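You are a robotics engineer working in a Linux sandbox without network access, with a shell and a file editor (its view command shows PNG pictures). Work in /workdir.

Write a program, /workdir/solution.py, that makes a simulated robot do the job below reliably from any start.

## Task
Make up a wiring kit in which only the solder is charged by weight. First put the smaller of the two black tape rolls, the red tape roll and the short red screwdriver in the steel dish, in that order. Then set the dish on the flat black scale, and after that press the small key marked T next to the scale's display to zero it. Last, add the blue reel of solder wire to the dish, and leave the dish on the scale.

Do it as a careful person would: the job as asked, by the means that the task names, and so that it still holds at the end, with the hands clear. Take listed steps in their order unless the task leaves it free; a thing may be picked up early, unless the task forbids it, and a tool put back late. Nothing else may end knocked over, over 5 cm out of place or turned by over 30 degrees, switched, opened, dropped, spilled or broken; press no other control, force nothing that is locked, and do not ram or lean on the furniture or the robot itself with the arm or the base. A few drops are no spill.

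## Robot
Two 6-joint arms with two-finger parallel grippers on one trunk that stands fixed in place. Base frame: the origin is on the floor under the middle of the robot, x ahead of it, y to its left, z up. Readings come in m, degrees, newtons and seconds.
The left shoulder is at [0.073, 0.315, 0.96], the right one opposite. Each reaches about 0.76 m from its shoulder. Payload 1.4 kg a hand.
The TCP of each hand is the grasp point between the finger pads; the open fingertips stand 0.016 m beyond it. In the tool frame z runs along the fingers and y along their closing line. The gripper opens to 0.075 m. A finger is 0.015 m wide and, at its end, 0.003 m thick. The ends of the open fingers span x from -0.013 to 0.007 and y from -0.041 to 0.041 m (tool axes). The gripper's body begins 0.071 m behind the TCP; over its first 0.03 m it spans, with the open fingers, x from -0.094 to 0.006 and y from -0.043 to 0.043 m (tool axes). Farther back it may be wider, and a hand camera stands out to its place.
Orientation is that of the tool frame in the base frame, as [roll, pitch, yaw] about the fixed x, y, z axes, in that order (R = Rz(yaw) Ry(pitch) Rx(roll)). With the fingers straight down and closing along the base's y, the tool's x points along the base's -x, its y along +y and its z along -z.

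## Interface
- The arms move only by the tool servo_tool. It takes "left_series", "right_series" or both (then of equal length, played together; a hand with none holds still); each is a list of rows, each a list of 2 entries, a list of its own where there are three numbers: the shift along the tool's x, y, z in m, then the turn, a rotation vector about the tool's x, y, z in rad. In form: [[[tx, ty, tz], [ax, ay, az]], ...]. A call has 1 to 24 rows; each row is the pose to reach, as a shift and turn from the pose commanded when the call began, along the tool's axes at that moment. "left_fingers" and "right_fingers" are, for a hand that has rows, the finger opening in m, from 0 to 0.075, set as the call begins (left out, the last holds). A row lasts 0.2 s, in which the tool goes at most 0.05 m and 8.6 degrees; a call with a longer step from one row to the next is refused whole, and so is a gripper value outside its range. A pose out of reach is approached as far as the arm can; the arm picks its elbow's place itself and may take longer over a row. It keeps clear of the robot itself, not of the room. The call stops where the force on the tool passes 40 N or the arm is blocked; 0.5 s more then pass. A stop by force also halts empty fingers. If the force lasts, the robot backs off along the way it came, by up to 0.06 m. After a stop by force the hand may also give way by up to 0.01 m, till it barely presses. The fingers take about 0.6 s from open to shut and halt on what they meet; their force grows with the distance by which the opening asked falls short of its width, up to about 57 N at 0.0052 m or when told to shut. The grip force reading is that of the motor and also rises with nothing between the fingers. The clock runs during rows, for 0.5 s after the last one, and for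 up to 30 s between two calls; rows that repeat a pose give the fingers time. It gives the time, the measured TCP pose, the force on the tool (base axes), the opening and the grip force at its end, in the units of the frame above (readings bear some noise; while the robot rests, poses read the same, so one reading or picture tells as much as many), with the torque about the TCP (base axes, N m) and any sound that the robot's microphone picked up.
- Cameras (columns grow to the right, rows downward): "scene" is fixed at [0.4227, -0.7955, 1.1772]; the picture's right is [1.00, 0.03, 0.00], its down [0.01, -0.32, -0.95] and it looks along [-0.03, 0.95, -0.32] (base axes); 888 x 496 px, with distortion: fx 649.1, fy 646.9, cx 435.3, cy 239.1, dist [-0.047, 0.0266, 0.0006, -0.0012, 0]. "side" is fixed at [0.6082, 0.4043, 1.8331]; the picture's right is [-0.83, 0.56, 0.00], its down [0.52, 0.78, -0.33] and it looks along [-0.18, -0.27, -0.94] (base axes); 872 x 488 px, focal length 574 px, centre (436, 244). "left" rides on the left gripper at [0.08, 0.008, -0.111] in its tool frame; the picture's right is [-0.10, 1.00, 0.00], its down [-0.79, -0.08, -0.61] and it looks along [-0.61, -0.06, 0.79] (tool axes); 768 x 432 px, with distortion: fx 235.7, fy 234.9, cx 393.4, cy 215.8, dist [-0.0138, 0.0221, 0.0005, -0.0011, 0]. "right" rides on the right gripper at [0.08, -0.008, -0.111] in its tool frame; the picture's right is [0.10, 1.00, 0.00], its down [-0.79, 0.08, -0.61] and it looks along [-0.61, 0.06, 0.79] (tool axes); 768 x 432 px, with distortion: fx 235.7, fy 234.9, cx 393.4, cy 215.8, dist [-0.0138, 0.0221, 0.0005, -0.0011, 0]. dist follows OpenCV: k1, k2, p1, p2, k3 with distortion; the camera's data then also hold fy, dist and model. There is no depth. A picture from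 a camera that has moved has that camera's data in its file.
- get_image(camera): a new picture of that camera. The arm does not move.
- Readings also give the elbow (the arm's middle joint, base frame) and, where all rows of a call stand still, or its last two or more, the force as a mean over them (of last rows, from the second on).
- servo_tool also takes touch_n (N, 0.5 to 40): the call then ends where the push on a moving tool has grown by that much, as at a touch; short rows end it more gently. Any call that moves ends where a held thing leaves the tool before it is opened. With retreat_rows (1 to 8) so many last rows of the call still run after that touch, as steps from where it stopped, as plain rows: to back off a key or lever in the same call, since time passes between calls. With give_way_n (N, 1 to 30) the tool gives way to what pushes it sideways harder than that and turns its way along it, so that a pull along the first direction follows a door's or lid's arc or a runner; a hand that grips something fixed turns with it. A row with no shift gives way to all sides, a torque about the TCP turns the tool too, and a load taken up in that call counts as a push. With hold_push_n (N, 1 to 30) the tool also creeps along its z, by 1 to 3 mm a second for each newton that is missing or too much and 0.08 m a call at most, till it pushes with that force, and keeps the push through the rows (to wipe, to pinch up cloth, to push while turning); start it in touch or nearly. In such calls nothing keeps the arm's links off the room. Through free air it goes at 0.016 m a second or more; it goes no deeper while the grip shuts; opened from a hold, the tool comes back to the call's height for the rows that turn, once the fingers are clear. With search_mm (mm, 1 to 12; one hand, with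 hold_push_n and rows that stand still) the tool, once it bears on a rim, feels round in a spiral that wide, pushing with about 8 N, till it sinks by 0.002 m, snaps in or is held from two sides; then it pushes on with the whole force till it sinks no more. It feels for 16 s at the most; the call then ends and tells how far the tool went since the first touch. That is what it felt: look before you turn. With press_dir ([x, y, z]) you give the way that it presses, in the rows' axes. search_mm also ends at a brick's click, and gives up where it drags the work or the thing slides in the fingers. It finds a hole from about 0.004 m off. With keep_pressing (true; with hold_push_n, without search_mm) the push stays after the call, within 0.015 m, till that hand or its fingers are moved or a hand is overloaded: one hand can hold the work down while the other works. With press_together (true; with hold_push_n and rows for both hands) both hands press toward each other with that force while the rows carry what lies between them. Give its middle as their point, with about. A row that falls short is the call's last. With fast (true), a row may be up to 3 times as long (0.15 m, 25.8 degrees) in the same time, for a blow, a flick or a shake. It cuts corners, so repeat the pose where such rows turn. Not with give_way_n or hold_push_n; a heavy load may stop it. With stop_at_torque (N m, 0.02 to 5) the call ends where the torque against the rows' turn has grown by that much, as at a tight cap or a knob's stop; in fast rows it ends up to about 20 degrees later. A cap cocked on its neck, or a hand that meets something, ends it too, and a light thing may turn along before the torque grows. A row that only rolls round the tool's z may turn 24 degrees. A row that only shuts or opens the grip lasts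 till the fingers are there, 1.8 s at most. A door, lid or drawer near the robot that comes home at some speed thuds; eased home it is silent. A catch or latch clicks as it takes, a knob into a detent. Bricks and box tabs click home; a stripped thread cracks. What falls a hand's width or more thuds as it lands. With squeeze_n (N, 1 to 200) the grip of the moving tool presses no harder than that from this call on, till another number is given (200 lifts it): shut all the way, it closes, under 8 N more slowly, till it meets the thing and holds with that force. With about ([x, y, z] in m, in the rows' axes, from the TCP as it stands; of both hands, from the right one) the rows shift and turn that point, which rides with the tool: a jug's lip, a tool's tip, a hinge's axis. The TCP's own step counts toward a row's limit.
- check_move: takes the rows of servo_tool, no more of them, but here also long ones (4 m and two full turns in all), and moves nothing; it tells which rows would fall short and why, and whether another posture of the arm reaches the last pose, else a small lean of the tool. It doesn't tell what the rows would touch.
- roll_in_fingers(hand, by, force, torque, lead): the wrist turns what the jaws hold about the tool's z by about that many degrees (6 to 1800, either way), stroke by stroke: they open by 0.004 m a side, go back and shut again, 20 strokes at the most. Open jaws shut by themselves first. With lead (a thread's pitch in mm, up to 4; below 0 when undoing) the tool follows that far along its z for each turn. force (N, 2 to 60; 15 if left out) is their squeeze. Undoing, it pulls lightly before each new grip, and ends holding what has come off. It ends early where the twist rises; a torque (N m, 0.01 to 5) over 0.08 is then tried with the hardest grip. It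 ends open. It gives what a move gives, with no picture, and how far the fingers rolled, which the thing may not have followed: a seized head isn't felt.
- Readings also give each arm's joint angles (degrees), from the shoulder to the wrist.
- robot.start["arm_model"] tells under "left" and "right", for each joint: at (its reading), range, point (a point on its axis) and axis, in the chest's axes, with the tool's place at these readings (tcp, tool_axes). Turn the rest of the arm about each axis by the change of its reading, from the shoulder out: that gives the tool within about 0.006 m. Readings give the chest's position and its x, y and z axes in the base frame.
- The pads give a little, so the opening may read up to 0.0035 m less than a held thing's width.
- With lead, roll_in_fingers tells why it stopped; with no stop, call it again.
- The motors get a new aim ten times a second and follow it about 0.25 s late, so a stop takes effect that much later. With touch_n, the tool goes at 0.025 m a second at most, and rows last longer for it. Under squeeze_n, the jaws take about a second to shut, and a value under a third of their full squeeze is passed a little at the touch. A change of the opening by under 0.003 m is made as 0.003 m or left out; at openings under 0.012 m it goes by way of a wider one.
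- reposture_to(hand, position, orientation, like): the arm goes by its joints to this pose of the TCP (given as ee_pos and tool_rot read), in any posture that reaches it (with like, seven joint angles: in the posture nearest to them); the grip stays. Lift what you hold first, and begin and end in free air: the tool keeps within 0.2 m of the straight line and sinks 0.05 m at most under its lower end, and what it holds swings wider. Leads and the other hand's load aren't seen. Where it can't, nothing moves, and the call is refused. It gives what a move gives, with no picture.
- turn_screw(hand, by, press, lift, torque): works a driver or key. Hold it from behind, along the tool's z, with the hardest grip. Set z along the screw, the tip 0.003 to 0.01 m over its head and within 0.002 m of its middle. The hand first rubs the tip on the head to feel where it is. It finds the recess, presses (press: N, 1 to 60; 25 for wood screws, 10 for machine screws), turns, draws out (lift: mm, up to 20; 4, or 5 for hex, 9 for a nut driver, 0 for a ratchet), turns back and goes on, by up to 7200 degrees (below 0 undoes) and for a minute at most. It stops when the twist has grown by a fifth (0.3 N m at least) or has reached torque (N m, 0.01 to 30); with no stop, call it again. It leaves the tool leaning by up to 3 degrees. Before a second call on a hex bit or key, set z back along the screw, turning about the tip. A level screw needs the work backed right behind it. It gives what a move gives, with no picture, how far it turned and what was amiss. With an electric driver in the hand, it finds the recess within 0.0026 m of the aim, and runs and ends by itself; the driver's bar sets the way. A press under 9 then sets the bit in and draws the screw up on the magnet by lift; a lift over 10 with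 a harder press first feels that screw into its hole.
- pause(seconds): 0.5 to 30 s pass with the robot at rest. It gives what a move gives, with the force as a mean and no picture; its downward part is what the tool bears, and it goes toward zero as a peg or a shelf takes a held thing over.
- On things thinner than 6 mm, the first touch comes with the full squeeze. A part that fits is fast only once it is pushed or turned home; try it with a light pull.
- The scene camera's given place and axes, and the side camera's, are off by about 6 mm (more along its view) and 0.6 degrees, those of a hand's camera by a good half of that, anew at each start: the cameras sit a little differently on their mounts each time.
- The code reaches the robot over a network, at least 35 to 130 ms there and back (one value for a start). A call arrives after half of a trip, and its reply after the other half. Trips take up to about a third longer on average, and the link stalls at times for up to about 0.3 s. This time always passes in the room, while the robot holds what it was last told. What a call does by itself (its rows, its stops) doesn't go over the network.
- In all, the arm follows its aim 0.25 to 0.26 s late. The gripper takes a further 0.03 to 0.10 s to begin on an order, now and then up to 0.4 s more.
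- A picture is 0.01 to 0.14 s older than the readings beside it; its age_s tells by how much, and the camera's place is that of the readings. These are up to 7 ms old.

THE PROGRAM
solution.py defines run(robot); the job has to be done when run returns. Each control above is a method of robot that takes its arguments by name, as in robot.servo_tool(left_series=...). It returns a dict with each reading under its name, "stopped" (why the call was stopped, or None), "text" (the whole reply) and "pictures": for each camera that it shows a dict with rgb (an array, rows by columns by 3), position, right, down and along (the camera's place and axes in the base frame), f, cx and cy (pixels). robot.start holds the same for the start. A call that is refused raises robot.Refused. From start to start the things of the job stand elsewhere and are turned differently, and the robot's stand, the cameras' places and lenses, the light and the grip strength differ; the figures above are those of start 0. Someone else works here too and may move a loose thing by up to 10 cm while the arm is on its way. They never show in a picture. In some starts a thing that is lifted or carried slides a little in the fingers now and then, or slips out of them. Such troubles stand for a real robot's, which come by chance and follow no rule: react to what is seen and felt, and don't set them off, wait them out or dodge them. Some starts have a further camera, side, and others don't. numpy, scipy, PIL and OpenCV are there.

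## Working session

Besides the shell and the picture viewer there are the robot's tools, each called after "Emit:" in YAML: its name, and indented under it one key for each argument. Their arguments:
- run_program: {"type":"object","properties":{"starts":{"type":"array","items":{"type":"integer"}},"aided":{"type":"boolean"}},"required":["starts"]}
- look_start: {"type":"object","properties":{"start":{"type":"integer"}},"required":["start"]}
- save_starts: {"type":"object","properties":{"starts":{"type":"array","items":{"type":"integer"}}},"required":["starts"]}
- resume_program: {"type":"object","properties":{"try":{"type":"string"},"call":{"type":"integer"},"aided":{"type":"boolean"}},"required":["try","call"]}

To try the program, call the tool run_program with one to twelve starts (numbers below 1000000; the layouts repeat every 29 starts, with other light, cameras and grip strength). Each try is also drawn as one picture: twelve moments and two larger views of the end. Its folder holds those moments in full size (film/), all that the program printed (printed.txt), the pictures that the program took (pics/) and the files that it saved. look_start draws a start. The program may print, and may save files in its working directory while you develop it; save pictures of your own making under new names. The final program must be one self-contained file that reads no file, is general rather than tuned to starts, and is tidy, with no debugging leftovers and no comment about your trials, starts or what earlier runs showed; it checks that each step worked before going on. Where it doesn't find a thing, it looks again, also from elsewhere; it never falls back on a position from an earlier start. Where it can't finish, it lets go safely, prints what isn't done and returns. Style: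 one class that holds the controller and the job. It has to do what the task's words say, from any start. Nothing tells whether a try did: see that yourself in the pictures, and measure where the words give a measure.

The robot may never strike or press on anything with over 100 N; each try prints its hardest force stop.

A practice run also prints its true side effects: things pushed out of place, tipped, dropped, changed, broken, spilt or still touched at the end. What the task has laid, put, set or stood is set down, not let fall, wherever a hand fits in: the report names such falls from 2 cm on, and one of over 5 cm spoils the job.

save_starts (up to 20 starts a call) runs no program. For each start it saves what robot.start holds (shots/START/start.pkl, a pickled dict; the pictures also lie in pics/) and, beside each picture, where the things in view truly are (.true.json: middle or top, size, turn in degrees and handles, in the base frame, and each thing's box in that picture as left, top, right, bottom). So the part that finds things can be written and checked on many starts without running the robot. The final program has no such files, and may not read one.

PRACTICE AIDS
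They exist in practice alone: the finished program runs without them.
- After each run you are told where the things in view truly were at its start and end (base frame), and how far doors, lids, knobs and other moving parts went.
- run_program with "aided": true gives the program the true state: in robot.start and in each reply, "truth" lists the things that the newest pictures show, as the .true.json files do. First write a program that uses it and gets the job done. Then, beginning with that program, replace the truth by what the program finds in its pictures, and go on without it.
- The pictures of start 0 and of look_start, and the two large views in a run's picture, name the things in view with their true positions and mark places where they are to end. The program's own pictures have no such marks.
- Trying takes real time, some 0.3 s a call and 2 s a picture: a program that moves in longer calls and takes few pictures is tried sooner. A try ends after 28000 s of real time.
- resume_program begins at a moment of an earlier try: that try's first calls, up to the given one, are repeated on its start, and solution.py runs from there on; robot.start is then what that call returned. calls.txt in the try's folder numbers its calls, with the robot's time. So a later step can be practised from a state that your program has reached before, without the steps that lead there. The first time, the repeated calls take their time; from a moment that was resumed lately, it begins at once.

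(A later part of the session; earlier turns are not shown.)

```bash
cd /workdir && rm -f final_036.py.bak && sed -n 1,480p solution.py
```

```text
"""Make up a wiring kit: fill the dish, set it on the scale, zero the scale, add the solder.

Both hands picture the bench first. From these pictures the program finds the things of the job, maps the rest and
learns how far the soft arms stand from their readings. It looks again before every grasp, release and key press,
and checks the result afterwards. Lengths are in metres, poses are 4 x 4 matrices in the base frame.
"""
from functools import partial
from types import SimpleNamespace as Record

import cv2
import numpy as np
from numpy.linalg import norm
from scipy import ndimage, sparse
from scipy.spatial import KDTree
from scipy.spatial.distance import cdist
from scipy.spatial.transform import Rotation

UP = np.array([0.0, 0.0, 1.0])

# The arms.
HANDS = ("left", "right")
JOINTS = [0, 1, 3, 4, 5, 6]                     # the readings' third angle belongs to no joint
STRAIGHT_ELBOW = np.radians(28)                 # the least bend that is used
STIFFNESS = np.array([80, 80, 80, 10, 10, 10])  # of the joints, in N m per radian

# The gripper, in the tool frame.
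OPEN, NARROW, EMPTY = 0.075, 0.03, 0.0015       # gaps: the widest, one to pass the dish's rim, one that holds nothing
FINGER = [(0.016, -0.004, 0.003), (-0.004, -0.02, 0.008), (-0.035, -0.046, 0.017), (-0.047, -0.085, 0.02),
          (-0.066, -0.094, 0.024)]              # sections from the tip on: z, the slanted side's x, thickness
FINGER_END, FINGER_BACK = 0.016, 0.006          # z of the tip; x of the straight side, which faces the camera
FINGERTIPS = np.array([[FINGER_BACK, -0.039, FINGER_END], [FINGER_BACK, 0.039, FINGER_END]])
PAD = np.array([-0.002, 0.0, 0.009])            # the point between the pads that is set on a thing's axis
PINCH = np.array([-0.005, 0.0, 0.0])            # the middle of what the pads cover of the dish's wall

# Expected spreads: joint offsets, joint sag, shift and turn of the camera on its mount; one pose; one ray.
ERROR_SPREAD = np.r_[np.radians([2.5] * 6 + [8] * 6), [0.004] * 3, np.radians([0.4] * 3)]
POSE_SPREAD = np.r_[[0.001] * 3, np.radians([0.15] * 3)]
RAY_NOISE = 0.0017

# Poses of the tools above all clutter: x, y, z, heading, lean, tilt.
PARKED = {"left": (0.24, 0.47, 1.0, 30, 0, 0), "right": (0.24, -0.47, 1.0, -30, 0, 0)}
SURVEY = {"left": [(0.38, 0.44, 0.97, 0, 3, 0), (0.49, 0.40, 0.99, -65, 2, -20), (0.40, 0.30, 0.97, -75, 0, -6),
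                   (0.45, 0.30, 0.97, -5, 10, 0), (0.57, 0.30, 1.01, -75, 0, -30), (0.55, 0.27, 1.01, 70, 0, 28),
                   (0.41, 0.22, 0.97, 50, 0, 8), (0.42, 0.12, 0.98, -10, 14, -10), (0.44, 0.04, 0.98, -50, 26, 0),
                   (0.36, 0.06, 0.97, -90, 5, -4)],
          "right": [(0.38, -0.36, 0.98, 15, 2, 0), (0.42, -0.28, 0.99, 70, 0, 12), (0.44, -0.22, 0.98, 0, 10, -6),
                    (0.40, -0.20, 0.97, -55, 0, -6), (0.50, -0.10, 1.01, -45, 8, -26), (0.52, -0.12, 1.01, 85, 10, 26),
                    (0.40, -0.04, 0.97, 10, 14, -8), (0.42, 0.06, 0.98, 50, 32, 0), (0.36, 0.0, 0.97, 100, 8, 12)]}

# The way of working.
WORKSPACE = ((0.26, -0.48), (0.86, 0.56))       # corners of the area that is searched and mapped
BENCH_GUESS = 0.76                              # its height, until the survey has measured it
HOVER = 0.045                                   # above its goal, where a hand takes a last look
GENTLE, FIRM = 0.012, 0.02                      # how far the command may lead a tool that bears on something
WAYPOINTS = 21
GRIP_FORCE, KEY_FORCE = 25, 8                   # the least that a sound grip and a press read, in newtons
SIGHTS, MISHAPS = 5, 15                         # limits: looks at one place, mishaps in the whole job


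# ---------------------------------------------------------------- geometry

def unit(v):
    return v / np.maximum(norm(v, axis=-1, keepdims=True), 1e-12)


def skew(v):
    return np.cross(np.eye(3), v[..., None, :])


def make_pose(rotation, position):
    """4 x 4 poses from rotation matrices and positions; both may be stacks."""
    position = np.asarray(position, float)
    pose = np.zeros(np.broadcast_shapes(rotation.shape[:-2], position.shape[:-1]) + (4, 4))
    pose[..., :3, :3], pose[..., :3, 3], pose[..., 3, 3] = rotation, position, 1
    return pose


def tool_pose(position, heading, lean=0, tilt=0):
    """Fingers down, their tips leaning out along the heading and tilted across it (degrees)."""
    angles = np.stack(np.broadcast_arrays(heading, -np.asarray(tilt), 180 - np.asarray(lean)), -1)
    rotation = Rotation.from_euler("ZXY", angles.reshape(-1, 3), degrees=True).as_matrix()
    return make_pose(rotation.reshape(angles.shape + (3,)), position)


def level_pose(position, turn=0):
    return tool_pose(position, turn, lean=180)


def shifted(pose, shift):
    return make_pose(pose[..., :3, :3], pose[..., :3, 3] + shift)


def difference(pose, other):
    """Shift and turn (base axes) that lead from other to pose."""
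    turn = pose[..., :3, :3] @ np.swapaxes(other[..., :3, :3], -1, -2)
    turn = Rotation.from_matrix(turn.reshape(-1, 3, 3)).as_rotvec().reshape(turn.shape[:-1])
    return np.concatenate([pose[..., :3, 3] - other[..., :3, 3], turn], -1)


def nudged(pose, step):
    """The pose after a shift and turn as difference() gives them."""
    turn = Rotation.from_rotvec(step[..., 3:].reshape(-1, 3)).as_matrix()
    turn = turn.reshape(step.shape[:-1] + (3, 3))
    return make_pose(turn @ pose[..., :3, :3], pose[..., :3, 3] + step[..., :3])


def blend(start, end, share):
    return nudged(start, share * difference(end, start))


def transform(pose, points):
    return points @ np.swapaxes(pose[..., :3, :3], -1, -2) + pose[..., None, :3, 3]


def direction(degrees):
    angle = np.radians(degrees)
    return np.stack([np.cos(angle), np.sin(angle), np.zeros_like(angle)], -1)


def bearing(vector):
    return np.degrees(np.arctan2(vector[..., 1], vector[..., 0]))


def wrapped(degrees):
    return (degrees + 180) % 360 - 180


def lattice(*axes):
    """All combinations of the values, one row each."""
    return np.stack(np.meshgrid(*axes, indexing="ij"), -1).reshape(-1, len(axes)).astype(float)


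# -------------------------------------------------------------- kinematics

def read_arm(model, chest):
    """The six real joints of an arm as twists in the base frame."""
    points = transform(chest, np.array(model["point"])[JOINTS])
    axes = unit(np.array(model["axis"])[JOINTS] @ chest[:3, :3].T)
    twists = np.zeros((6, 4, 4))
    twists[:, :3, :3], twists[:, :3, 3] = skew(axes), np.cross(points, axes)
    tool = make_pose(Rotation.from_matrix(np.transpose(model["tool_axes"])).as_matrix(), model["tcp"])
    limits = np.radians(model["range"])[JOINTS]
    limits[2, 0] = STRAIGHT_ELBOW
    return Record(points=points, axes=axes, twists=twists, tool=chest @ tool, limits=limits,
                  zero=np.radians(model["at"])[JOINTS])


def forward(arm, angles):
    """Tool pose, joint axes and joint points at these angles."""
    pose = np.broadcast_to(np.eye(4), angles.shape[:-1] + (4, 4))
    axes, points = [], []
    for joint, twist in enumerate(arm.twists):
        axes.append(pose[..., :3, :3] @ arm.axes[joint])
        points.append(pose[..., :3, :3] @ arm.points[joint] + pose[..., :3, 3])
        turn = (angles[..., joint] - arm.zero[joint])[..., None, None]
        pose = pose @ (np.eye(4) + np.sin(turn) * twist + (1 - np.cos(turn)) * twist @ twist)
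    return pose @ arm.tool, np.stack(axes, -2), np.stack(points, -2)


def inverse(arm, poses):
    """Joint angles for the poses, and the degrees left to the nearest limit (below 0: out of reach)."""
    angles = np.zeros(poses.shape[:-2] + (6,)) + np.radians([0, 40, 80, 40, 90, 0])
    azimuth = bearing(poses[..., :3, 3] - arm.points[0])
    angles[..., 0] = np.radians(azimuth) * arm.axes[0, 2]
    angles[..., 5] = np.radians(wrapped(azimuth + 90 - bearing(poses[..., :3, 1]))) * (arm.axes[5] @ arm.tool[:3, 2])
    for _ in range(12):
        pose, axes, points = forward(arm, angles)
        error = difference(poses, pose) * [1, 1, 1, 0.2, 0.2, 0.2]
        rows = np.concatenate([np.cross(axes, pose[..., None, :3, 3] - points), 0.2 * axes], -1)
        step = np.linalg.solve(rows @ np.swapaxes(rows, -1, -2) + 1e-5 * np.eye(6), rows @ error[..., None])[..., 0]
        step /= np.maximum(1, np.abs(step).max(-1, keepdims=True) / 0.5)
        angles = np.clip(angles + step, *arm.limits.T)
    margin = np.degrees(np.minimum(angles - arm.limits[:, 0], arm.limits[:, 1] - angles).min(-1))
    miss = norm(error, axis=-1)
    return angles, np.where(miss < 0.001, margin, -1000 * miss)


def joint_errors(arm, angles, errors):
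    """How far the joints truly stand from their readings: an offset each, and sag under the arm's weight."""
    pose, axes, points = forward(arm, angles)
    forearm = 0.3 * points[..., 2, :] + 0.7 * points[..., 3, :]
    hand = 0.6 * points[..., 5, :] + 0.4 * pose[..., :3, 3]
    levers = np.stack([forearm] * 3 + [hand] * 3, -2) - points
    return errors[:6] + errors[6:12] * np.cross(axes, levers)[..., 2]


def load_sag(arm, angles, load):
    """How far the joints give under a load that rides with the tool."""
    pose, axes, points = forward(arm, angles)
    levers = (pose @ load.pose)[..., None, :3, 3] - points
    return -load.weight * np.cross(axes, levers)[..., 2] / STIFFNESS


def true_tool(arm, angles, reading, errors):
    """Where the tool truly is when it reads so."""
    actual = forward(arm, angles + joint_errors(arm, angles, errors))[0]
    return actual @ np.linalg.inv(forward(arm, angles)[0]) @ reading


def true_camera(arm, view, errors):
    mount = nudged(view.mount, errors[12:])
    return true_tool(arm, view.angles, view.reading, errors) @ mount


# ----------------------------------------------------------------- cameras

def camera_pose(shot):
    axes = np.transpose([shot["right"], shot["down"], shot["along"]])
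    return make_pose(Rotation.from_matrix(axes).as_matrix(), shot["position"])


def project(view, points):
    """Pixels of points of the base frame; far outside the picture for points behind the camera."""
    local = np.float32(view.pose[:3, :3].T @ (points.reshape(-1, 3) - view.pose[:3, 3]).T)
    x, y = np.clip(local[:2] / np.maximum(local[2], 1e-4), -3, 3)
    k1, k2, p1, p2, k3 = view.dist.tolist()
    (fx, _, cx), (_, fy, cy), _ = view.lens.tolist()
    r2 = x * x + y * y
    radial = 1 + r2 * (k1 + r2 * (k2 + r2 * k3)) + 2 * (p2 * x + p1 * y)
    pixels = np.stack([fx * (x * radial + p2 * r2) + cx, fy * (y * radial + p1 * r2) + cy], -1)
    return pixels.reshape(points.shape[:-1] + (2,))


def sight_lines(view, pixels):
    """Unit rays through the pixels, in the camera's axes."""
    flat = cv2.undistortPointsIter(np.array(pixels, float).reshape(-1, 1, 2), view.lens, view.dist,
                                   None, None, (cv2.TERM_CRITERIA_COUNT, 20, 0))[:, 0]
    return unit(np.c_[flat, np.ones(len(flat))])


def sample(image, pixels):
    """The image's values at a two-dimensional array of pixels; 0 outside it."""
    return cv2.remap(image, pixels, None, cv2.INTER_LINEAR)


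def plane_grid(low, high, step, height):
    """Points of a level plane; x grows along the rows and y along the columns."""
    x, y = np.meshgrid(np.arange(low[0], high[0], step), np.arange(low[1], high[1], step))
    return np.stack([x, y, np.full_like(x, height)], -1)


def gripper_parts(gap):
    """Corners of the convex parts of the gripper, in the tool frame."""
    parts = [lattice([-0.094, FINGER_BACK], [-0.05, 0.05], [-0.064, -0.095]),
             lattice([-0.075, 0], [-0.034, 0.034], [-0.08, -0.16])]
    for side in (-1, 1):
        sections = [lattice([far, FINGER_BACK], [side * gap / 2, side * (gap / 2 + thick)], [z])
                    for z, far, thick in FINGER]
        parts += [np.concatenate(pair) for pair in zip(sections, sections[1:])]
    return parts


def clear_part(view, mount, parts):
    """Mask of the pixels that these convex parts, which ride with the tool, do not hide."""
    mask = np.ones(view.rgb.shape[:2], np.float32)
    for part in parts:
        corners = project(Record(pose=mount, lens=view.lens, dist=view.dist), part)
        cv2.fillConvexPoly(mask, cv2.convexHull(np.int32(corners.round())), 0)
    return cv2.erode(mask, np.ones((5, 5)))


def find_fingertips(views):
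    """Rays to the tips of the open fingers, which are what stays dark in all pictures of one hand."""
    view, tips = views[0], []
    for expected in project(Record(pose=view.mount, lens=view.lens, dist=view.dist), FINGERTIPS):
        left, top = expected.astype(int) - 22
        patch = np.percentile([each.rgb[top:top + 45, left:left + 45].max(2) for each in views], 80, axis=0)
        patch = cv2.resize(patch, None, fx=4, fy=4, interpolation=cv2.INTER_CUBIC)
        dark = patch < (np.percentile(patch, 3) + np.median(patch)) / 2
        labels = ndimage.label(dark)[0]
        rows, columns = np.nonzero(labels == np.bincount(labels[-1][dark[-1]], minlength=2).argmax())
        end = rows <= rows.min() + 4
        tips.append([left + (columns[end].mean() - 1.5) / 4, top + (rows[end].mean() - 1.5) / 4])
    return sight_lines(view, tips)


def find_features(view, height):
    """SIFT features of the picture as seen from straight above, so that all views can be compared."""
    centre = view.pose[:3, 3]
    above = centre[2] - height
    step = 0.7 * above / view.lens[0, 0]
    grid = plane_grid(centre - 1.9 * above - 0.05, centre + 1.9 * above + 0.05, 10 * step, height)
    seen = grid[sample(view.clear, project(view, grid)) > 0]
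    grid = plane_grid(seen.min(0), seen.max(0) + step, step, height)
    pixels = project(view, grid)
    plan = sample(cv2.cvtColor(view.rgb, cv2.COLOR_RGB2GRAY), pixels)
    usable = cv2.erode(sample(view.clear, pixels), np.ones((9, 9)))
    keys, looks = cv2.SIFT_create(2000, contrastThreshold=0.015).detectAndCompute(plan, np.uint8(usable > 0.99))
    if not keys:
        return Record(places=np.zeros((0, 3)), rays=np.zeros((0, 3)), looks=np.zeros((0, 128)))
    places = grid[0, 0] + np.array([[*np.subtract(key.pt, 0.25), 0] for key in keys]) * step
    return Record(places=places, rays=sight_lines(view, project(view, places)),
                  looks=np.sqrt(looks / looks.sum(1, keepdims=True)))


def match_features(one, other):
    """Index pairs of features that look alike and fit one motion of the camera."""
    none = np.zeros((0, 2), int)
    if min(len(one.places), len(other.places)) < 15:
        return none
    similarity = one.looks @ other.looks.T
    similarity[cdist(one.places, other.places) > 0.12] = 0
    first, second = np.arange(len(similarity)), similarity.argmax(1)
    best, mutual = similarity.max(1), similarity.argmax(0)[second] == first
    similarity[first, second] = 0
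    pairs = np.c_[first, second][mutual & (1 - best < 0.64 * (1 - similarity.max(1)))]
    if len(pairs) < 15:
        return none
    flat = [rays[:, :2] / rays[:, 2:] for rays in (one.rays[pairs[:, 0]], other.rays[pairs[:, 1]])]
    fits = cv2.findEssentialMat(*flat, np.eye(3), cv2.USAC_MAGSAC, 0.999, 0.005)[1]
    return pairs[fits.ravel() > 0] if fits is not None and fits.sum() >= 15 else none


def link_features(features):
    """For every feature, numbered through all pictures: its picture and its landmark (-1: none)."""
    starts = np.cumsum([0] + [len(found.places) for found in features])
    links = np.concatenate([match_features(features[i], features[j]) + [starts[i], starts[j]]
                            for i in range(len(features)) for j in range(i)])
    graph = sparse.coo_matrix((np.ones(len(links)), links.T), shape=(starts[-1], starts[-1]))
    group = sparse.csgraph.connected_components(graph, directed=False)[1]
    picture = np.repeat(np.arange(len(features)), np.diff(starts))
    sightings = np.bincount(group)
    sound = (sightings > 1) & (sightings == np.bincount(np.unique(np.c_[group, picture], axis=0)[:, 0]))
    return picture, np.where(sound, np.cumsum(sound) - 1, -1)[group]


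def ray_misfit(poses, rays, points):
    """Angles between rays and their points, in units of the pixel noise, with their slopes for camera and point."""
    offsets = points - poses[..., :3, 3]
    towards, seen = unit(offsets), (poses[..., :3, :3] @ rays[..., None])[..., 0]
    by_point = (np.eye(3) - towards[:, :, None] * towards[:, None, :]) / norm(offsets, axis=1)[:, None, None]
    by_camera = np.concatenate([-by_point, skew(seen)], 2)
    return (towards - seen) / RAY_NOISE, by_camera / RAY_NOISE, by_point / RAY_NOISE


def block_matrix(blocks, columns, count):
    """Sparse matrix with one block in each block row."""
    rows, height, width = blocks.shape
    return sparse.bsr_matrix((blocks, columns, np.arange(rows + 1)), shape=(rows * height, count * width)).tocsr()


def slopes(function, at):
    """A function's value and its Jacobian."""
    value = function(at)
    return value, np.transpose([(function(at + step) - value) / 1e-6 for step in 1e-6 * np.eye(len(at))])


# ------------------------------------------------------------------ things

def ring(radius, count=24, depth=0.0):
    return radius * direction(np.arange(count) * 360 / count) - depth * UP


def patch(xs, ys):
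    return lattice(xs, ys, [0])


def drum(radius, height):
    depths = np.linspace(0, height, 5)
    return np.concatenate([ring(share * radius, 40, depth) for share in (0.3, 0.7, 1) for depth in depths])


def box_edge(half_x, half_y, corner, grow, count=5):
    """Points along the straight sides of a rectangle, moved outward by grow."""
    along = np.linspace(-1, 1, count)
    return np.r_[patch(along * (half_x - corner), [-half_y - grow, half_y + grow]),
                 patch([-half_x - grow, half_x + grow], along * (half_y - corner))]


def handle_side(side, grow):
    """Points along one side of the screwdriver's handle, moved outward by grow."""
    along, radius = np.array(HANDLE).T
    return np.c_[along, side * (radius + grow), 0 * along]


def cue(channel, absent, present, at, against=None):
    """Evidence for a thing: a channel's value at its points, or the contrast with other points."""
    return Record(channel=channel, middle=(absent + present) / 2, half=(present - absent) / 2, count=len(at),
                  points=at if against is None else np.r_[at, against])


def pale_ring(absent, present, radius, beside, sectors):
    """One cue for each sector of a ring that is paler than the ring beside it."""
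    return [cue("light", absent, present, at, against)
            for at, against in zip(np.split(ring(radius), sectors), np.split(ring(beside), sectors))]


# A thing's origin is the middle of its top face; for the screwdriver, the thickest place of its handle's axis,
# with x toward the blade; for the scale, the middle of its display, with x toward the key. The reel's x points
# to where the stiff end of its wire stands out.
HANDLE = [(-0.013, 0.0105), (-0.006, 0.013), (0.002, 0.0135), (0.010, 0.012), (0.018, 0.0095), (0.028, 0.0075),
          (0.038, 0.0085)]                      # places along the screwdriver and its radius there
SHANK = [(0.048, 0.003), (0.056, 0.003), (0.064, 0.003), (0.072, 0.003)]
BUTT, FERRULE = -0.019, 0.044                   # the two ends of the handle
SCALE_MIDDLE, SCALE_HALF = np.array([0.0, 0.0857, 0.0]), np.array([0.085, 0.11])
KEY = np.array([0.055, 0.0, 0.003])
DISH_RIM, DISH_FLOOR, DISH_DEPTH = 0.0745, 0.063, 0.028     # two radii, and from the rim down to the floor
DISH_HEIGHT, DISH_FLARE = 0.043, 20
WIRE = np.linspace([0.029, -0.0017, 0.003], [0.038, -0.010, 0.018], 15)
ROLL_SIDES = {"black tape": 50, "red tape": -55}            # degrees round the dish from its far side
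KIT = ["black tape", "red tape", "screwdriver"]

# weight: in newtons. spare: the fingertips' room over the bench in a grasp. turns: headings tried in a search.
# A likeness over "sure" tells a thing from all else on the bench; one over "faint" shows that it lies, partly
# covered, in the dish.
THINGS = {
    "black tape": Record(
        radius=0.023, height=0.019, weight=0.2, spare=0.004, turns=1, sure=0.56, faint=0.41,
        solid=drum(0.023, 0.019),
        cues=[cue("light", 0.0, 0.2, ring(0.0176, 16), ring(0.021, 16)),
              *pale_ring(0.03, 0.17, 0.0176, 0.021, 4), *pale_ring(0.0, 0.12, 0.0176, 0.0143, 2),
              cue("light", 0.8, 0.5, ring(0.021, 12)), cue("red", 0.4, 0.2, ring(0.021, 12))]),
    "red tape": Record(
        radius=0.0285, height=0.016, weight=0.2, spare=0.007, turns=1, sure=0.48, faint=0.29,
        solid=drum(0.0285, 0.016),
        cues=[cue("red", 0.2, 0.5, ring(0.0235, 12)), cue("red", 0.0, 0.45, ring(0.0265), ring(0.0305)),
              cue("red", 0.0, 0.45, ring(0.0215), ring(0.0172)), cue("red", 0.45, 0.25, ring(0.007, 6))]),
    "screwdriver": Record(
        radius=0.0135, height=0.0135, weight=0.4, spare=0.004, turns=24, sure=0.6, faint=0.46,
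        solid=np.concatenate([ring(radius, 12)[:, [2, 0, 1]] + [along, 0, 0] for along, radius in HANDLE + SHANK]),
        cues=[cue("red", 0.2, 0.5, ring(0.007, 8)),
              cue("red", 0.2, 0.5, patch([0.02, 0.028, 0.036], [-0.003, 0.003])),
              *[cue("red", 0.2, 0.5, patch([-0.006, 0, 0.006], [side * 0.009])) for side in (-1, 1)],
              *[cue("red", 0.0, 0.55, handle_side(side, -0.002), handle_side(side, 0.003)) for side in (-1, 1)],
              *[cue("red", 0.0, 0.55, patch([inside], [-0.003, 0.003]), patch([outside], [-0.003, 0.003]))
                for inside, outside in ((BUTT + 0.003, BUTT - 0.008), (FERRULE - 0.003, FERRULE + 0.007))],
              cue("thin", 0.02, 0.12, patch(np.arange(0.05, 0.071, 0.004), [0]))]),
    "reel": Record(
        radius=0.026, height=0.028, weight=1.1, spare=0.004, turns=1, sure=0.58, faint=0.3,
        solid=np.r_[drum(0.026, 0.028), WIRE],
        cues=[cue("blue", 0.05, 0.25, ring(0.0215, 12)), cue("blue", 0.0, 0.3, ring(0.019), ring(0.015)),
              cue("blue", 0.0, 0.3, ring(0.0245), ring(0.028)), cue("light", 0.6, 0.9, ring(0.0135, 8))]),
    "dish": Record(
        radius=DISH_RIM, height=DISH_HEIGHT, weight=3.9, turns=1, sure=0.56,
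        solid=np.concatenate([*np.linspace(ring(DISH_RIM, 120), ring(DISH_FLOOR, 120, DISH_DEPTH), 8),
                              *[ring(share * DISH_FLOOR, 150, DISH_HEIGHT) for share in (0.3, 0.65, 1)]]),
        cues=[cue("edge", 0.0, 0.08, ring(DISH_RIM)),
              cue("across", 0.0, 0.2, ring(DISH_RIM - 0.002, 48), ring(DISH_RIM + 0.002, 48)),
              cue("edge", 0.0, 0.05, ring(DISH_RIM, 48), ring(DISH_RIM + 0.005, 48)),
              cue("edge", 0.0, 0.08, ring(DISH_FLOOR, 36, DISH_DEPTH)),
              cue("colour", 0.4, 0.2, ring(0.07, 16, 0.005))]),
    "scale": Record(
        radius=0.06, height=0.018, turns=36, sure=0.56,
        solid=SCALE_MIDDLE + patch(*np.linspace(-SCALE_HALF, SCALE_HALF, 40).T),
        cues=[cue("green", 0.0, 0.04, patch([-0.008, 0.008], [-0.008, 0.008])),
              cue("light", 0.0, 0.5, box_edge(0.03, 0.012, 0.003, -0.0012), box_edge(0.03, 0.012, 0.003, 0.0012)),
              cue("light", 0.0, 0.3, box_edge(0.03, 0.012, 0.005, -0.003), box_edge(0.03, 0.012, 0.005, 0.006)),
              cue("light", 0.8, 0.5, patch([-0.06, -0.045, 0.04, 0.07], [0.02, 0.035])),
              cue("light", 0.0, 0.25, *[KEY + patch([-0.003, 0, 0.003], [y]) for y in (0.0035, 0.012)])]),
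}
# In the dish the red roll's hole, which is its last cue, may be covered.
COVERED = {"red tape": Record(**vars(THINGS["red tape"]) | {"cues": THINGS["red tape"].cues[:-1]})}


def add_channels(view, bench):
    """Colour channels of a picture, balanced on the brightest part of the bench."""
    pixels = project(view, plane_grid(*WORKSPACE, 0.005, bench))
    colours = sample(view.rgb, pixels)[sample(view.clear, pixels) > 0.99].astype(np.float32)
    view.white = np.maximum(np.median(colours[colours.min(1) >= np.percentile(colours.min(1), 85)], axis=0), 120)
    tone = view.rgb / view.white
    red, green, blue = cv2.split(tone)
    most, least, light = tone.max(2), tone.min(2), np.sqrt(tone.mean(2))
    view.channels = {"light": light, "across": light,
                     "edge": np.hypot(cv2.Sobel(light, -1, 1, 0), cv2.Sobel(light, -1, 0, 1)) / 8,
                     "thin": cv2.dilate(np.abs(light - cv2.medianBlur(light, 5)), np.ones((2, 2))),
                     "red": (red - green - 0.7 * np.abs(green - blue)) / (red + 0.12),
                     "blue": (blue - red) / (blue + 0.12), "colour": (most - least) / (most + 0.25),
                     "green": (green - (red + blue) / 2) / (green + 0.12) * (least > 0.6 * most)}


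def view_worth(offsets):
    """How much a camera at these offsets from a thing tells about it: the nearer and steeper, the more."""
    distance = norm(offsets, axis=-1)
    return np.clip(offsets[..., 2] / distance - 0.3, 0, 1) * np.minimum(0.3 / distance, 1.5) ** 2


def likeness(cues, poses, views):
    """From 0 to 1: how well all the cues are met at each pose, over the views that show it."""
    met, seen = np.zeros((2, len(cues), len(poses)))
    for view in views:
```

```bash
cd /workdir && sed -n 480,900p solution.py
```

```text
    for view in views:
        worth = view_worth(view.pose[:3, 3] - poses[:, :3, 3])
        near = np.flatnonzero(worth > 0.1)
        for index, each in enumerate(cues if len(near) else []):
            pixels = project(view, transform(poses[near], each.points))
            value, clear = sample(view.channels[each.channel], pixels), sample(view.clear, pixels) > 0.99
            if len(each.points) > each.count:
                value = value[:, :each.count] - value[:, each.count:]
                clear = clear[:, :each.count] & clear[:, each.count:]
            value = np.abs(value) if each.channel == "across" else value
            evidence = 0.5 + 0.5 * np.tanh((value - each.middle) / each.half)
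            met[index, near] += worth[near] * (clear * evidence).mean(1)
            seen[index, near] += worth[near] * clear.mean(1)
    return np.exp(np.log((met + 0.01) / (seen + 0.08)).mean(0))


def refine(cues, pose, views, reach):
    """Climb to the best pose nearby; reach is the first step for each part of a shift and turn."""
    random = np.random.default_rng(0)
    for shrink in (1, 1, 0.6, 0.6, 0.4, 0.25, 0.15, 0.1):
        poses = np.r_[[pose], nudged(pose, shrink * random.uniform(-1, 1, (100, 6)) * reach)]
        scores = likeness(cues, poses, views)
        pose = poses[scores.argmax()]
    return pose, scores.max()


def region(low, high, heights):
    """The places to try in a search of a rectangle."""
    return lattice(np.arange(low[0], high[0], 0.003), np.arange(low[1], high[1], 0.003), heights)


def search(thing, views, places):
    """The best pose for a thing at or near these places, and its likeness there."""
    def scored(cues, poses):
        return np.concatenate([likeness(cues, part, views) for part in np.array_split(poses, len(poses) // 5000 + 1)])

    places = places[np.argsort(-scored(thing.cues[:1], level_pose(places)))[:max(300, len(places) // 80)]]
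    poses = level_pose(places[:, None], np.arange(thing.turns) * 360 / thing.turns).reshape(-1, 4, 4)
    scores, found = scored(thing.cues, poses), []
    for _ in range(3):
        best = poses[scores.argmax()]
        found.append(refine(thing.cues, best, views, [0.002, 0.002, 0, 0, 0, 0.09 * (thing.turns > 1)]))
        scores[norm(difference(poses, best) * [1, 1, 1, 0, 0, 0.02], axis=1) < 0.014] = 0
    pose, score = max(found, key=lambda candidate: candidate[1])
    if thing is THINGS["reel"]:
        poses = level_pose(pose[:3, 3], np.arange(0, 360, 3))
        pose = poses[likeness([cue("thin", 0.02, 0.12, WIRE)], poses, views).argmax()]
    return pose, score


def shows_edge(scale, view):
    """Whether the scale is darker than the bench beside it along a fair share of the edge that is in view."""
    edges = SCALE_MIDDLE + np.array([box_edge(*SCALE_HALF, 0.012, grow, 21) for grow in (-0.008, 0.008)])
    pixels = project(view, transform(scale, edges))
    inside, outside = sample(view.channels["light"], pixels)
    clear = (sample(view.clear, pixels) > 0.99).all(0)
    return (outside - inside > 0.15)[clear].sum() > 0.3 * clear.sum()


def shows_zero(scale, view):
    """Whether the writing on the display is as narrow as "0 g": ink beside its middle, none toward its ends."""
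    pose, score = refine(THINGS["scale"].cues, scale, [view], [0.002, 0.002, 0, 0, 0, 0.03])
    face = plane_grid((-0.027, -0.0075), (0.027, 0.0075), 0.0005, 0)
    light = sample(view.channels["light"], project(view, transform(pose, face)))
    ink = cv2.morphologyEx(light, cv2.MORPH_BLACKHAT, np.ones((1, 11))).mean(0)
    middle, ends = ([ink[np.abs(face[0, :, 0] - side * place) < half].mean() for side in (-1, 1)]
                    for place, half in ((0.009, 0.005), (0.022, 0.004)))
    return score > 0.5 and min(middle) > 0.04 and max(ends) < 0.2 * min(middle)


# ----------------------------------------------------------------- clutter

def clutter_votes(view):
    """For each pixel, a little above 0 where something stands in the way and down to -1 where the bench is bare."""
    tone = view.rgb / view.white
    pale = np.clip((tone.min(2) - 0.4) / 0.2, 0, 1) * np.clip((tone.min(2) / (tone.max(2) + 1e-3) - 0.6) / 0.15, 0, 1)
    small = cv2.resize(view.rgb, None, fx=0.25, fy=0.25, interpolation=cv2.INTER_AREA)
    ground = cv2.resize(cv2.medianBlur(small, 27), view.rgb.shape[1::-1]) / view.white
    even = np.clip(2 - np.abs(np.sqrt(tone) - np.sqrt(ground)).max(2) / 0.1, 0, 1)
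    bare = np.float32(np.maximum(pale, even * np.where(ground.max(2) > 0.4, 1, 0.35)))
    bare = cv2.dilate(cv2.erode(bare, np.ones((5, 5))), np.ones((3, 3)))
    return (0.2 - 1.2 * bare) * view.clear


def find_clutter(views, bench):
    """Points that fill whatever stands on the bench: the space through which no picture shows it bare."""
    cells = np.float32(plane_grid(*WORKSPACE, 0.004, bench) + np.arange(0.004, 0.16, 0.005)[:, None, None, None] * UP)
    rows = cells.reshape(-1, cells.shape[2], 3)
    filled = sum(sample(clutter_votes(view), project(view, rows)) for view in views).reshape(cells.shape[:3]) > 0.7
    cores = ndimage.binary_erosion(filled[6:], np.ones((1, 3, 3)))      # thin streaks over low things have none
    filled[6:] = ndimage.binary_dilation(cores, np.ones((3, 3, 3)), iterations=3, mask=filled[6:])
    labels = ndimage.label(filled, np.ones((3, 3, 3)))[0]
    sizes = np.bincount(labels.ravel())[labels] * filled
    real = sizes > np.where(np.isin(labels, labels[:6]), 20, 250)       # a small speck must stand on the bench
    points = cells[np.logical_or.accumulate(real[::-1])[::-1]]
    tall = points[points[:, 2] > bench + 0.145]                         # may go on above the mapped space
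    return np.concatenate([points] + [tall + rise * UP for rise in np.arange(0.02, 0.15, 0.02)])


def fence_behind(scale, outward):
    """Points for a wall beyond the scale's far, outer edges; a pale wall does not show in the clutter."""
    middle = transform(scale, SCALE_MIDDLE[None])[0]
    offsets = lattice(np.arange(0.02, 0.22, 0.01), outward * np.arange(0.05, 0.22, 0.01), np.arange(0, 0.24, 0.01))
    return middle + offsets[(np.abs(offsets @ scale[:3, :2]) > SCALE_HALF + 0.005).any(1)]


def gripper_outline(gap):
    """Points on the fingers, the body and the camera, in the tool frame."""
    parts = [lattice(np.linspace(-0.094, FINGER_BACK, 6), np.linspace(-0.05, 0.05, 6), [-0.064]),
             lattice([-0.08, -0.044, -0.005], [-0.036, 0, 0.036], [-0.1, -0.14, -0.18]),
             lattice([0.066, 0.083, 0.103], [-0.025, 0, 0.025], [-0.098, -0.117, -0.136]),
             lattice([0.025, 0.045], [0], [-0.12])]
    ends, fars, thicks = np.array(FINGER[::-1]).T
    for z in (FINGER_END, 0.009, 0.002, -0.006, -0.015, -0.025, -0.036, -0.047):
        outer = gap / 2 + np.interp(z, ends, thicks)
        parts.append(lattice(np.linspace(np.interp(z, ends, fars), FINGER_BACK, 3), [-outer, outer], [z]))
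    return np.concatenate(parts)


def crowding(poses, outline, obstacles, bench, margin):
    """For each pose of the tool and each point of its outline, how far it comes within the margin of anything."""
    points = transform(poses, outline)
    distance = obstacles.query(points, distance_upper_bound=np.max(margin))[0]
    distance = np.minimum(distance, points[..., 2] - bench + 0.006)
    return np.maximum(1 - distance / margin, 0) ** 3


class WiringKit:
    """The controller and the job."""

    def __init__(self, robot):
        self.robot, self.reply = robot, robot.start
        chest = make_pose(np.transpose(self.reply["chest axes"]), self.reply["chest position"])
        self.arms = {}
        for hand in HANDS:
            arm = self.arms[hand] = read_arm(self.reply["arm_model"][hand], chest)
            arm.command = self.reading(hand)
            arm.mount = np.linalg.inv(arm.command) @ camera_pose(self.reply["pictures"][hand])
            arm.errors, arm.residual = np.zeros(18), np.zeros(6)
        self.bench, self.clutter, self.landmarks = BENCH_GUESS, None, None
        self.poses, self.missing, self.hidden, self.outward = {}, set(THINGS), set(), None
        self.active, self.target, self.held, self.zeroed = None, None, None, False
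        self.failed, self.doubted, self.mishaps = [], {}, 0

    # ---------------------------------------------------------------- motion

    def reading(self, hand):
        rotation = Rotation.from_euler("xyz", self.reply[hand + "_tool_rot"], degrees=True)
        return make_pose(rotation.as_matrix(), self.reply[hand + "_ee_pos"])

    def angles(self, hand):
        return np.radians(self.reply[hand + "_joint angles"])[JOINTS]

    def gap(self, hand):
        return self.reply[hand + "_finger_gap"]

    def tool(self, hand):
        """Where the tool truly is."""
        arm = self.arms[hand]
        return nudged(true_tool(arm, self.angles(hand), self.reading(hand), arm.errors), arm.residual)

    def holds(self, hand):
        return self.held is not None and self.held.hand == hand

    def has(self, name):
        return self.held is not None and self.held.name == name

    def above(self, hand, poses, height):
        """The poses so much higher: straight up with a load, else along the fingers' faces."""
        across = poses[..., :3, 1] * (not self.holds(hand))
        way = UP - across * across[..., 2:]
        return shifted(poses, height * way / way[..., 2:])

    def command_for(self, hand, poses):
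        """What the arm must be told so that the tool, with what it holds, truly comes to these poses."""
        arm = self.arms[hand]
        poses = nudged(poses, -arm.residual)
        angles = inverse(arm, poses)[0]
        errors = joint_errors(arm, angles, arm.errors) + (load_sag(arm, angles, self.held) if self.holds(hand) else 0)
        return forward(arm, angles - errors)[0] @ np.linalg.inv(forward(arm, angles)[0]) @ poses

    def send(self, hand, rows, **options):
        """One call of the servo. Returns what went amiss, if anything did."""
        arm, self.active = self.arms[hand], hand
        steps = difference(rows, arm.command).reshape(-1, 2, 3) @ arm.command[:3, :3]
        self.reply = self.robot.servo_tool(**{hand + "_series": steps.tolist()}, **options)
        if self.reply["stopped"]:
            arm.command = self.reading(hand)
            return self.reply["stopped"]
        if "out of reach" in self.reply["text"]:
            arm.command = self.command_for(hand, self.tool(hand))
            return f"the {hand} arm fell short"
        arm.command = rows[-1]
        return None

    def servo(self, hand, commands, speed):
        """Lead the commanded pose through these poses, easing in and out."""
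        arm = self.arms[hand]
        corners = np.concatenate([[arm.command], commands])
        legs = difference(corners[1:], corners[:-1])
        marks = np.r_[0, np.cumsum(np.maximum(norm(legs[:, :3], axis=1), 0.35 * norm(legs[:, 3:], axis=1)) + 1e-9)]
        count = int(1.25 * marks[-1] / (0.2 * speed)) + 1
        time = np.arange(1, count + 1) / count
        place = np.interp(marks[-1] * (time - 0.25 * np.sin(2 * np.pi * time) / (2 * np.pi)), marks, range(len(marks)))
        leg = np.minimum(place.astype(int), len(legs) - 1)
        rows = nudged(corners[leg], legs[leg] * (place - leg)[:, None])
        margins = inverse(arm, np.r_[[arm.command], rows])[1]
        if margins.min() < min(margins[0], 0.5) - 0.1:
            self.fail(commands[-1], f"the way is out of the {hand} arm's reach")
        for batch in np.array_split(rows, -(-count // 24)):
            trouble = self.send(hand, batch)
            if trouble:
                self.hold_still(hand)
                self.fail(commands[-1], trouble)

    def hold_still(self, hand):
        """After a stop the arm's command is not known: give it the one that keeps the tool where it is."""
        pose = self.command_for(hand, self.tool(hand))
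        angles = Rotation.from_matrix(pose[:3, :3]).as_euler("xyz", degrees=True)
        self.reply = self.robot.reposture_to(hand=hand, position=pose[:3, 3].tolist(), orientation=angles.tolist(),
                                             like=self.reply[hand + "_joint angles"])
        self.arms[hand].command = pose

    def fingers(self, hand, opening):
        """Set the opening. Closing jaws can end the call early; the gap tells how it went."""
        self.send(hand, self.arms[hand].command[None], **{hand + "_fingers": float(np.clip(opening, 0, OPEN))})

    def settle(self, hand, goal, tolerance=0.0015, push=FIRM):
        """Make up for the soft joints till the tool is at the goal or bears lightly on something. Returns the rest."""
        arm = self.arms[hand]
        for _ in range(7):
            error = difference(goal, self.tool(hand))
            lag = difference(arm.command, self.command_for(hand, self.tool(hand)))[:3]
            if np.abs(error * [1, 1, 1, 0.06, 0.06, 0.06]).max() < tolerance or lag @ unit(error[:3]) > push:
                break
            self.servo(hand, [nudged(arm.command, error)], 0.05)
        return difference(goal, self.tool(hand))[:3]

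    def arc(self, hand, start, end):
        """Poses on the way from start to end when all joints turn evenly, which never leads out of reach."""
        first, last = inverse(self.arms[hand], np.array([start, end]))[0]
        return forward(self.arms[hand], np.linspace(first, last, WAYPOINTS))[0]

    def level_way(self, hand, start, end):
        """Poses on the straight way from start to end that keep a load level while the wrist rolls evenly."""
        shares = np.linspace(0, 1, WAYPOINTS)
        places = np.linspace(start[:3, 3], end[:3, 3], WAYPOINTS)
        azimuth = bearing(places - self.arms[hand].points[0])
        rolls = wrapped(bearing(np.array([start, end])[:, :3, 1]) - 90 - azimuth[[0, -1]])
        headings = azimuth + np.interp(shares, [0, 1], rolls)
        first, last = level_pose([0, 0, 0], -headings[[0, -1]]) @ [start, end]
        return make_pose((level_pose([0, 0, 0], headings) @ blend(first, last, shares[:, None]))[:, :3, :3], places)

    def swing(self, hand, goal):
        """Go straight to a pose above all clutter."""
        self.servo(hand, self.command_for(hand, self.arc(hand, self.tool(hand), goal)[1:]), 0.18)

    def park(self, hand):
        """Bring a hand out of the way, round the things on the bench once these are known."""
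        parked = tool_pose(PARKED[hand][:3], *PARKED[hand][3:])
        if norm(self.tool(hand)[:3, 3] - parked[:3, 3]) > 0.07:
            move = self.swing if self.clutter is None else self.travel
            move(hand, parked)

    def make_room(self, hand):
        """Park the other hand."""
        self.park(HANDS[1 - HANDS.index(hand)])

    # ----------------------------------------------------------- calibration

    def blinds(self, hand):
        """The convex parts that hide some of a hand camera's picture."""
        return gripper_parts(self.gap(hand)) + self.load(hand)

    def picture(self, hand):
        """A picture from the hand's camera, with its pose as far as it is known."""
        arm = self.arms[hand]
        shot = self.robot.get_image(camera=hand)["pictures"][hand]
        lens = np.array([[shot["f"], 0, shot["cx"]], [0, shot.get("fy", shot["f"]), shot["cy"]], [0, 0, 1]])
        view = Record(hand=hand, rgb=np.asarray(shot["rgb"], np.uint8), lens=lens, mount=arm.mount,
                      dist=np.array(shot.get("dist", [0] * 5), float), angles=self.angles(hand),
                      reading=camera_pose(shot) @ np.linalg.inv(arm.mount))
        view.pose = true_camera(arm, view, arm.errors)
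        view.clear = clear_part(view, nudged(arm.mount, arm.errors[12:]), self.blinds(hand))
        arm.view = view
        return view

    def survey(self, variant):
        """Picture the bench from both hands; each variant does so from other places."""
        views = []
        for hand in HANDS:
            self.park(hand)
        for hand, arm in self.arms.items():
            for place in SURVEY[hand] + variant * np.array([-0.025, 0, 0, 15, 0, 0]):
                self.swing(hand, tool_pose(place[:3], *place[3:]))
                views.append(self.picture(hand))
            self.park(hand)
            arm.tips = find_fingertips([view for view in views if view.hand == hand])
        return views

    def model_misfit(self, views, errors):
        """How badly these arm errors explain the cameras' poses and the fingertips, in units of the spreads."""
        misfits, extras = [], []
        for (hand, arm), own in zip(self.arms.items(), errors.reshape(2, -1)):
            mine = [view for view in views if view.hand == hand]
            stack = Record(mount=arm.mount, angles=np.array([view.angles for view in mine]),
                           reading=np.array([view.reading for view in mine]))
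            poses = np.array([view.pose for view in mine])
            misfits.append(difference(poses, true_camera(arm, stack, own)) / POSE_SPREAD)
            extras += [own / ERROR_SPREAD, ray_misfit(nudged(arm.mount, own[12:]), arm.tips, FINGERTIPS)[0] / 1.5]
        return np.concatenate([part.ravel() for part in misfits + extras])

    def calibrate(self, views):
        """Fit the cameras' poses, the landmarks that they share and the errors of both arms together."""
        features = [find_features(view, self.bench) for view in views]
        picture, landmark = link_features(features)
        used = landmark >= 0
        picture, landmark = picture[used], landmark[used]
        rays, places, looks = (np.concatenate([getattr(found, key) for found in features])[used]
                               for key in ("rays", "places", "looks"))
        count, size = landmark.max() + 1, 6 * len(views)
        points, errors = np.zeros((count, 3)), np.zeros(36)
        points[landmark] = places
        for turn in range(36):
            poses = np.array([view.pose for view in views])
            misfit, by_camera, by_point = ray_misfit(poses[picture], rays, points[landmark])
            weight = (1 + (norm(misfit, axis=1) / max(1.4, 40 * 0.8 ** turn)) ** 2)[:, None, None] ** -0.5
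            by_camera, by_point, weighted = by_camera * weight, by_point * weight, (misfit * weight[:, 0]).ravel()
            firmness = np.tile((10 + 1e5 * 0.6 ** turn) * np.eye(3), (count, 1, 1))
            np.add.at(firmness, landmark, np.swapaxes(by_point, 1, 2) @ by_point)
            give = block_matrix(np.linalg.inv(firmness), np.arange(count), count)
            by_camera = block_matrix(by_camera, picture, len(views) + 6)
            by_point = block_matrix(by_point, landmark, count)
            coupling, pull = by_camera.T @ by_point, by_point.T @ weighted
            model, by_error = slopes(lambda trial: self.model_misfit(views, trial), errors)
            by_model = np.c_[np.eye(len(model), size) / np.tile(POSE_SPREAD, len(views)), by_error]
            normal = (by_camera.T @ by_camera - coupling @ give @ coupling.T).toarray() + by_model.T @ by_model
            step = -np.linalg.solve(normal, by_camera.T @ weighted - coupling @ (give @ pull) + by_model.T @ model)
            points -= (give @ (pull + coupling.T @ step)).reshape(-1, 3)
            errors += step[size:]
            for view, pose in zip(views, nudged(poses, step[:size].reshape(-1, 6))):
                view.pose = pose
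        for arm, own in zip(self.arms.values(), errors.reshape(2, -1)):
            arm.errors = own
        for view in views:
            view.clear = clear_part(view, nudged(view.mount, self.arms[view.hand].errors[12:]), gripper_parts(OPEN))
        fits = norm(misfit, axis=1) < 2.5
        fits &= np.bincount(landmark[fits], minlength=count)[landmark] >= 3
        self.landmarks = Record(points=points[landmark[fits]], looks=looks[fits])
        self.bench = np.percentile(self.landmarks.points[:, 2], 8)       # most of them lie on things

    def look(self, hand):
        """A picture whose pose is fixed by the landmarks in it; this also corrects the arm's model here."""
        arm, view = self.arms[hand], self.picture(hand)
        expected = view.pose
        found, marks = find_features(view, self.bench), self.landmarks
        towards = unit(marks.points - expected[:3, 3]) @ expected[:3, :3]
        similarity = (found.looks @ marks.looks.T) * (found.rays @ towards.T > np.cos(0.06))
        alike = similarity.max(1) > 0.9
        rays, points = found.rays[alike], marks.points[similarity.argmax(1)[alike]]
        for turn in range(15):
            misfit, by_camera, _ = ray_misfit(view.pose, rays, points)
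            weight = 0.5 / (1 + (norm(misfit, axis=1) / max(2.5, 20 * 0.75 ** turn)) ** 2)[:, None, None]
            rows = np.r_[(by_camera * weight).reshape(-1, 6), np.diag(0.5 / POSE_SPREAD)]
            misfits = np.r_[(misfit * weight[:, 0]).ravel(), difference(view.pose, expected) * 0.5 / POSE_SPREAD]
            view.pose = nudged(view.pose, -np.linalg.lstsq(rows, misfits, rcond=None)[0])
        to_tool = np.linalg.inv(nudged(arm.mount, arm.errors[12:]))
        arm.residual = difference(view.pose @ to_tool, expected @ to_tool)
        add_channels(view, self.bench)
        return view

    # -------------------------------------------------------------- planning

    def contents(self):
        """The things that lie in the dish."""
        loose = [name for name in KIT + ["reel"] if not self.has(name)]
        return [name for name in loose if norm((self.poses[name] - self.poses["dish"])[:2, 3]) < DISH_RIM - 0.01]

    def dish_on_scale(self):
        middle = (np.linalg.inv(self.poses["scale"]) @ self.poses["dish"])[:3, 3] - SCALE_MIDDLE
        return (np.abs(middle[:2] - [0, 0.02]) < 0.045).all()

    def load(self, hand):
        """A list with the points of what this hand holds, in the tool frame."""
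        return [transform(self.held.pose, THINGS[self.held.name].solid)] if self.holds(hand) else []

    def outline(self, hand, gap):
        return np.concatenate([gripper_outline(gap)] + [points[::7] for points in self.load(hand)])

    def obstacles(self, *ignored):
        """The clutter and the things of the job, as far as they are at rest."""
        if self.held:
            ignored += (self.held.name, *(self.contents() if self.has("dish") else []))
        solids = [transform(pose, THINGS[name].solid) for name, pose in self.poses.items() if name not in ignored]
        fence = fence_behind(self.poses["scale"], self.outward)
        return KDTree(np.concatenate([self.clutter, fence] + solids), compact_nodes=False, balanced_tree=False)

    def strain(self, hand, poses):
        """A cost for poses near the joints' limits or with the elbow nearly straight; it soars out of reach."""
        angles, margin = inverse(self.arms[hand], poses)
        stretch = np.maximum(50 - np.degrees(angles[..., 2]), 0) / 10
        return stretch ** 2 + np.maximum(1 - margin / 12, 0) ** 2 * 3 + np.maximum(3 - margin, 0) * 5

    def goal_costs(self, hand, goals, gap, *ignored):
        """How awkward each goal is for the hand to come down to."""
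        costs = np.maximum(self.strain(hand, goals), self.strain(hand, self.above(hand, goals, HOVER)))
        for failed in self.failed:
            costs += 3 * np.exp(-(norm(difference(goals, failed) * [20, 20, 20, 2, 2, 2], axis=1)) ** 2)
        near = costs < costs.min() + 30
        outline = self.outline(hand, gap)
        margins = np.where(outline[:, 2] < -0.06, 0.035, 0.018)         # wider for the gripper's body and camera
        costs[near] += crowding(goals[near], outline, self.obstacles(*ignored), self.bench, margins).sum(1)
        return np.where(near, costs, np.inf)

    def travel(self, hand, goal):
        """Go up, across and down to the goal: an empty hand above the clutter, a load no higher than it must."""
        arm, start, loaded = self.arms[hand], self.tool(hand), self.holds(hand)
        way = (self.level_way if loaded and self.has("dish") else self.arc)(hand, start, goal)
        line = np.r_[[start] * 3, way[:-1], [goal] * 4]
        raised = np.r_[0.25, 0.5, 0.75, np.ones(WAYPOINTS), 2 / 3, 1 / 3, 0][:, None]
        lowest = min(start[2, 3], goal[2, 3])
```

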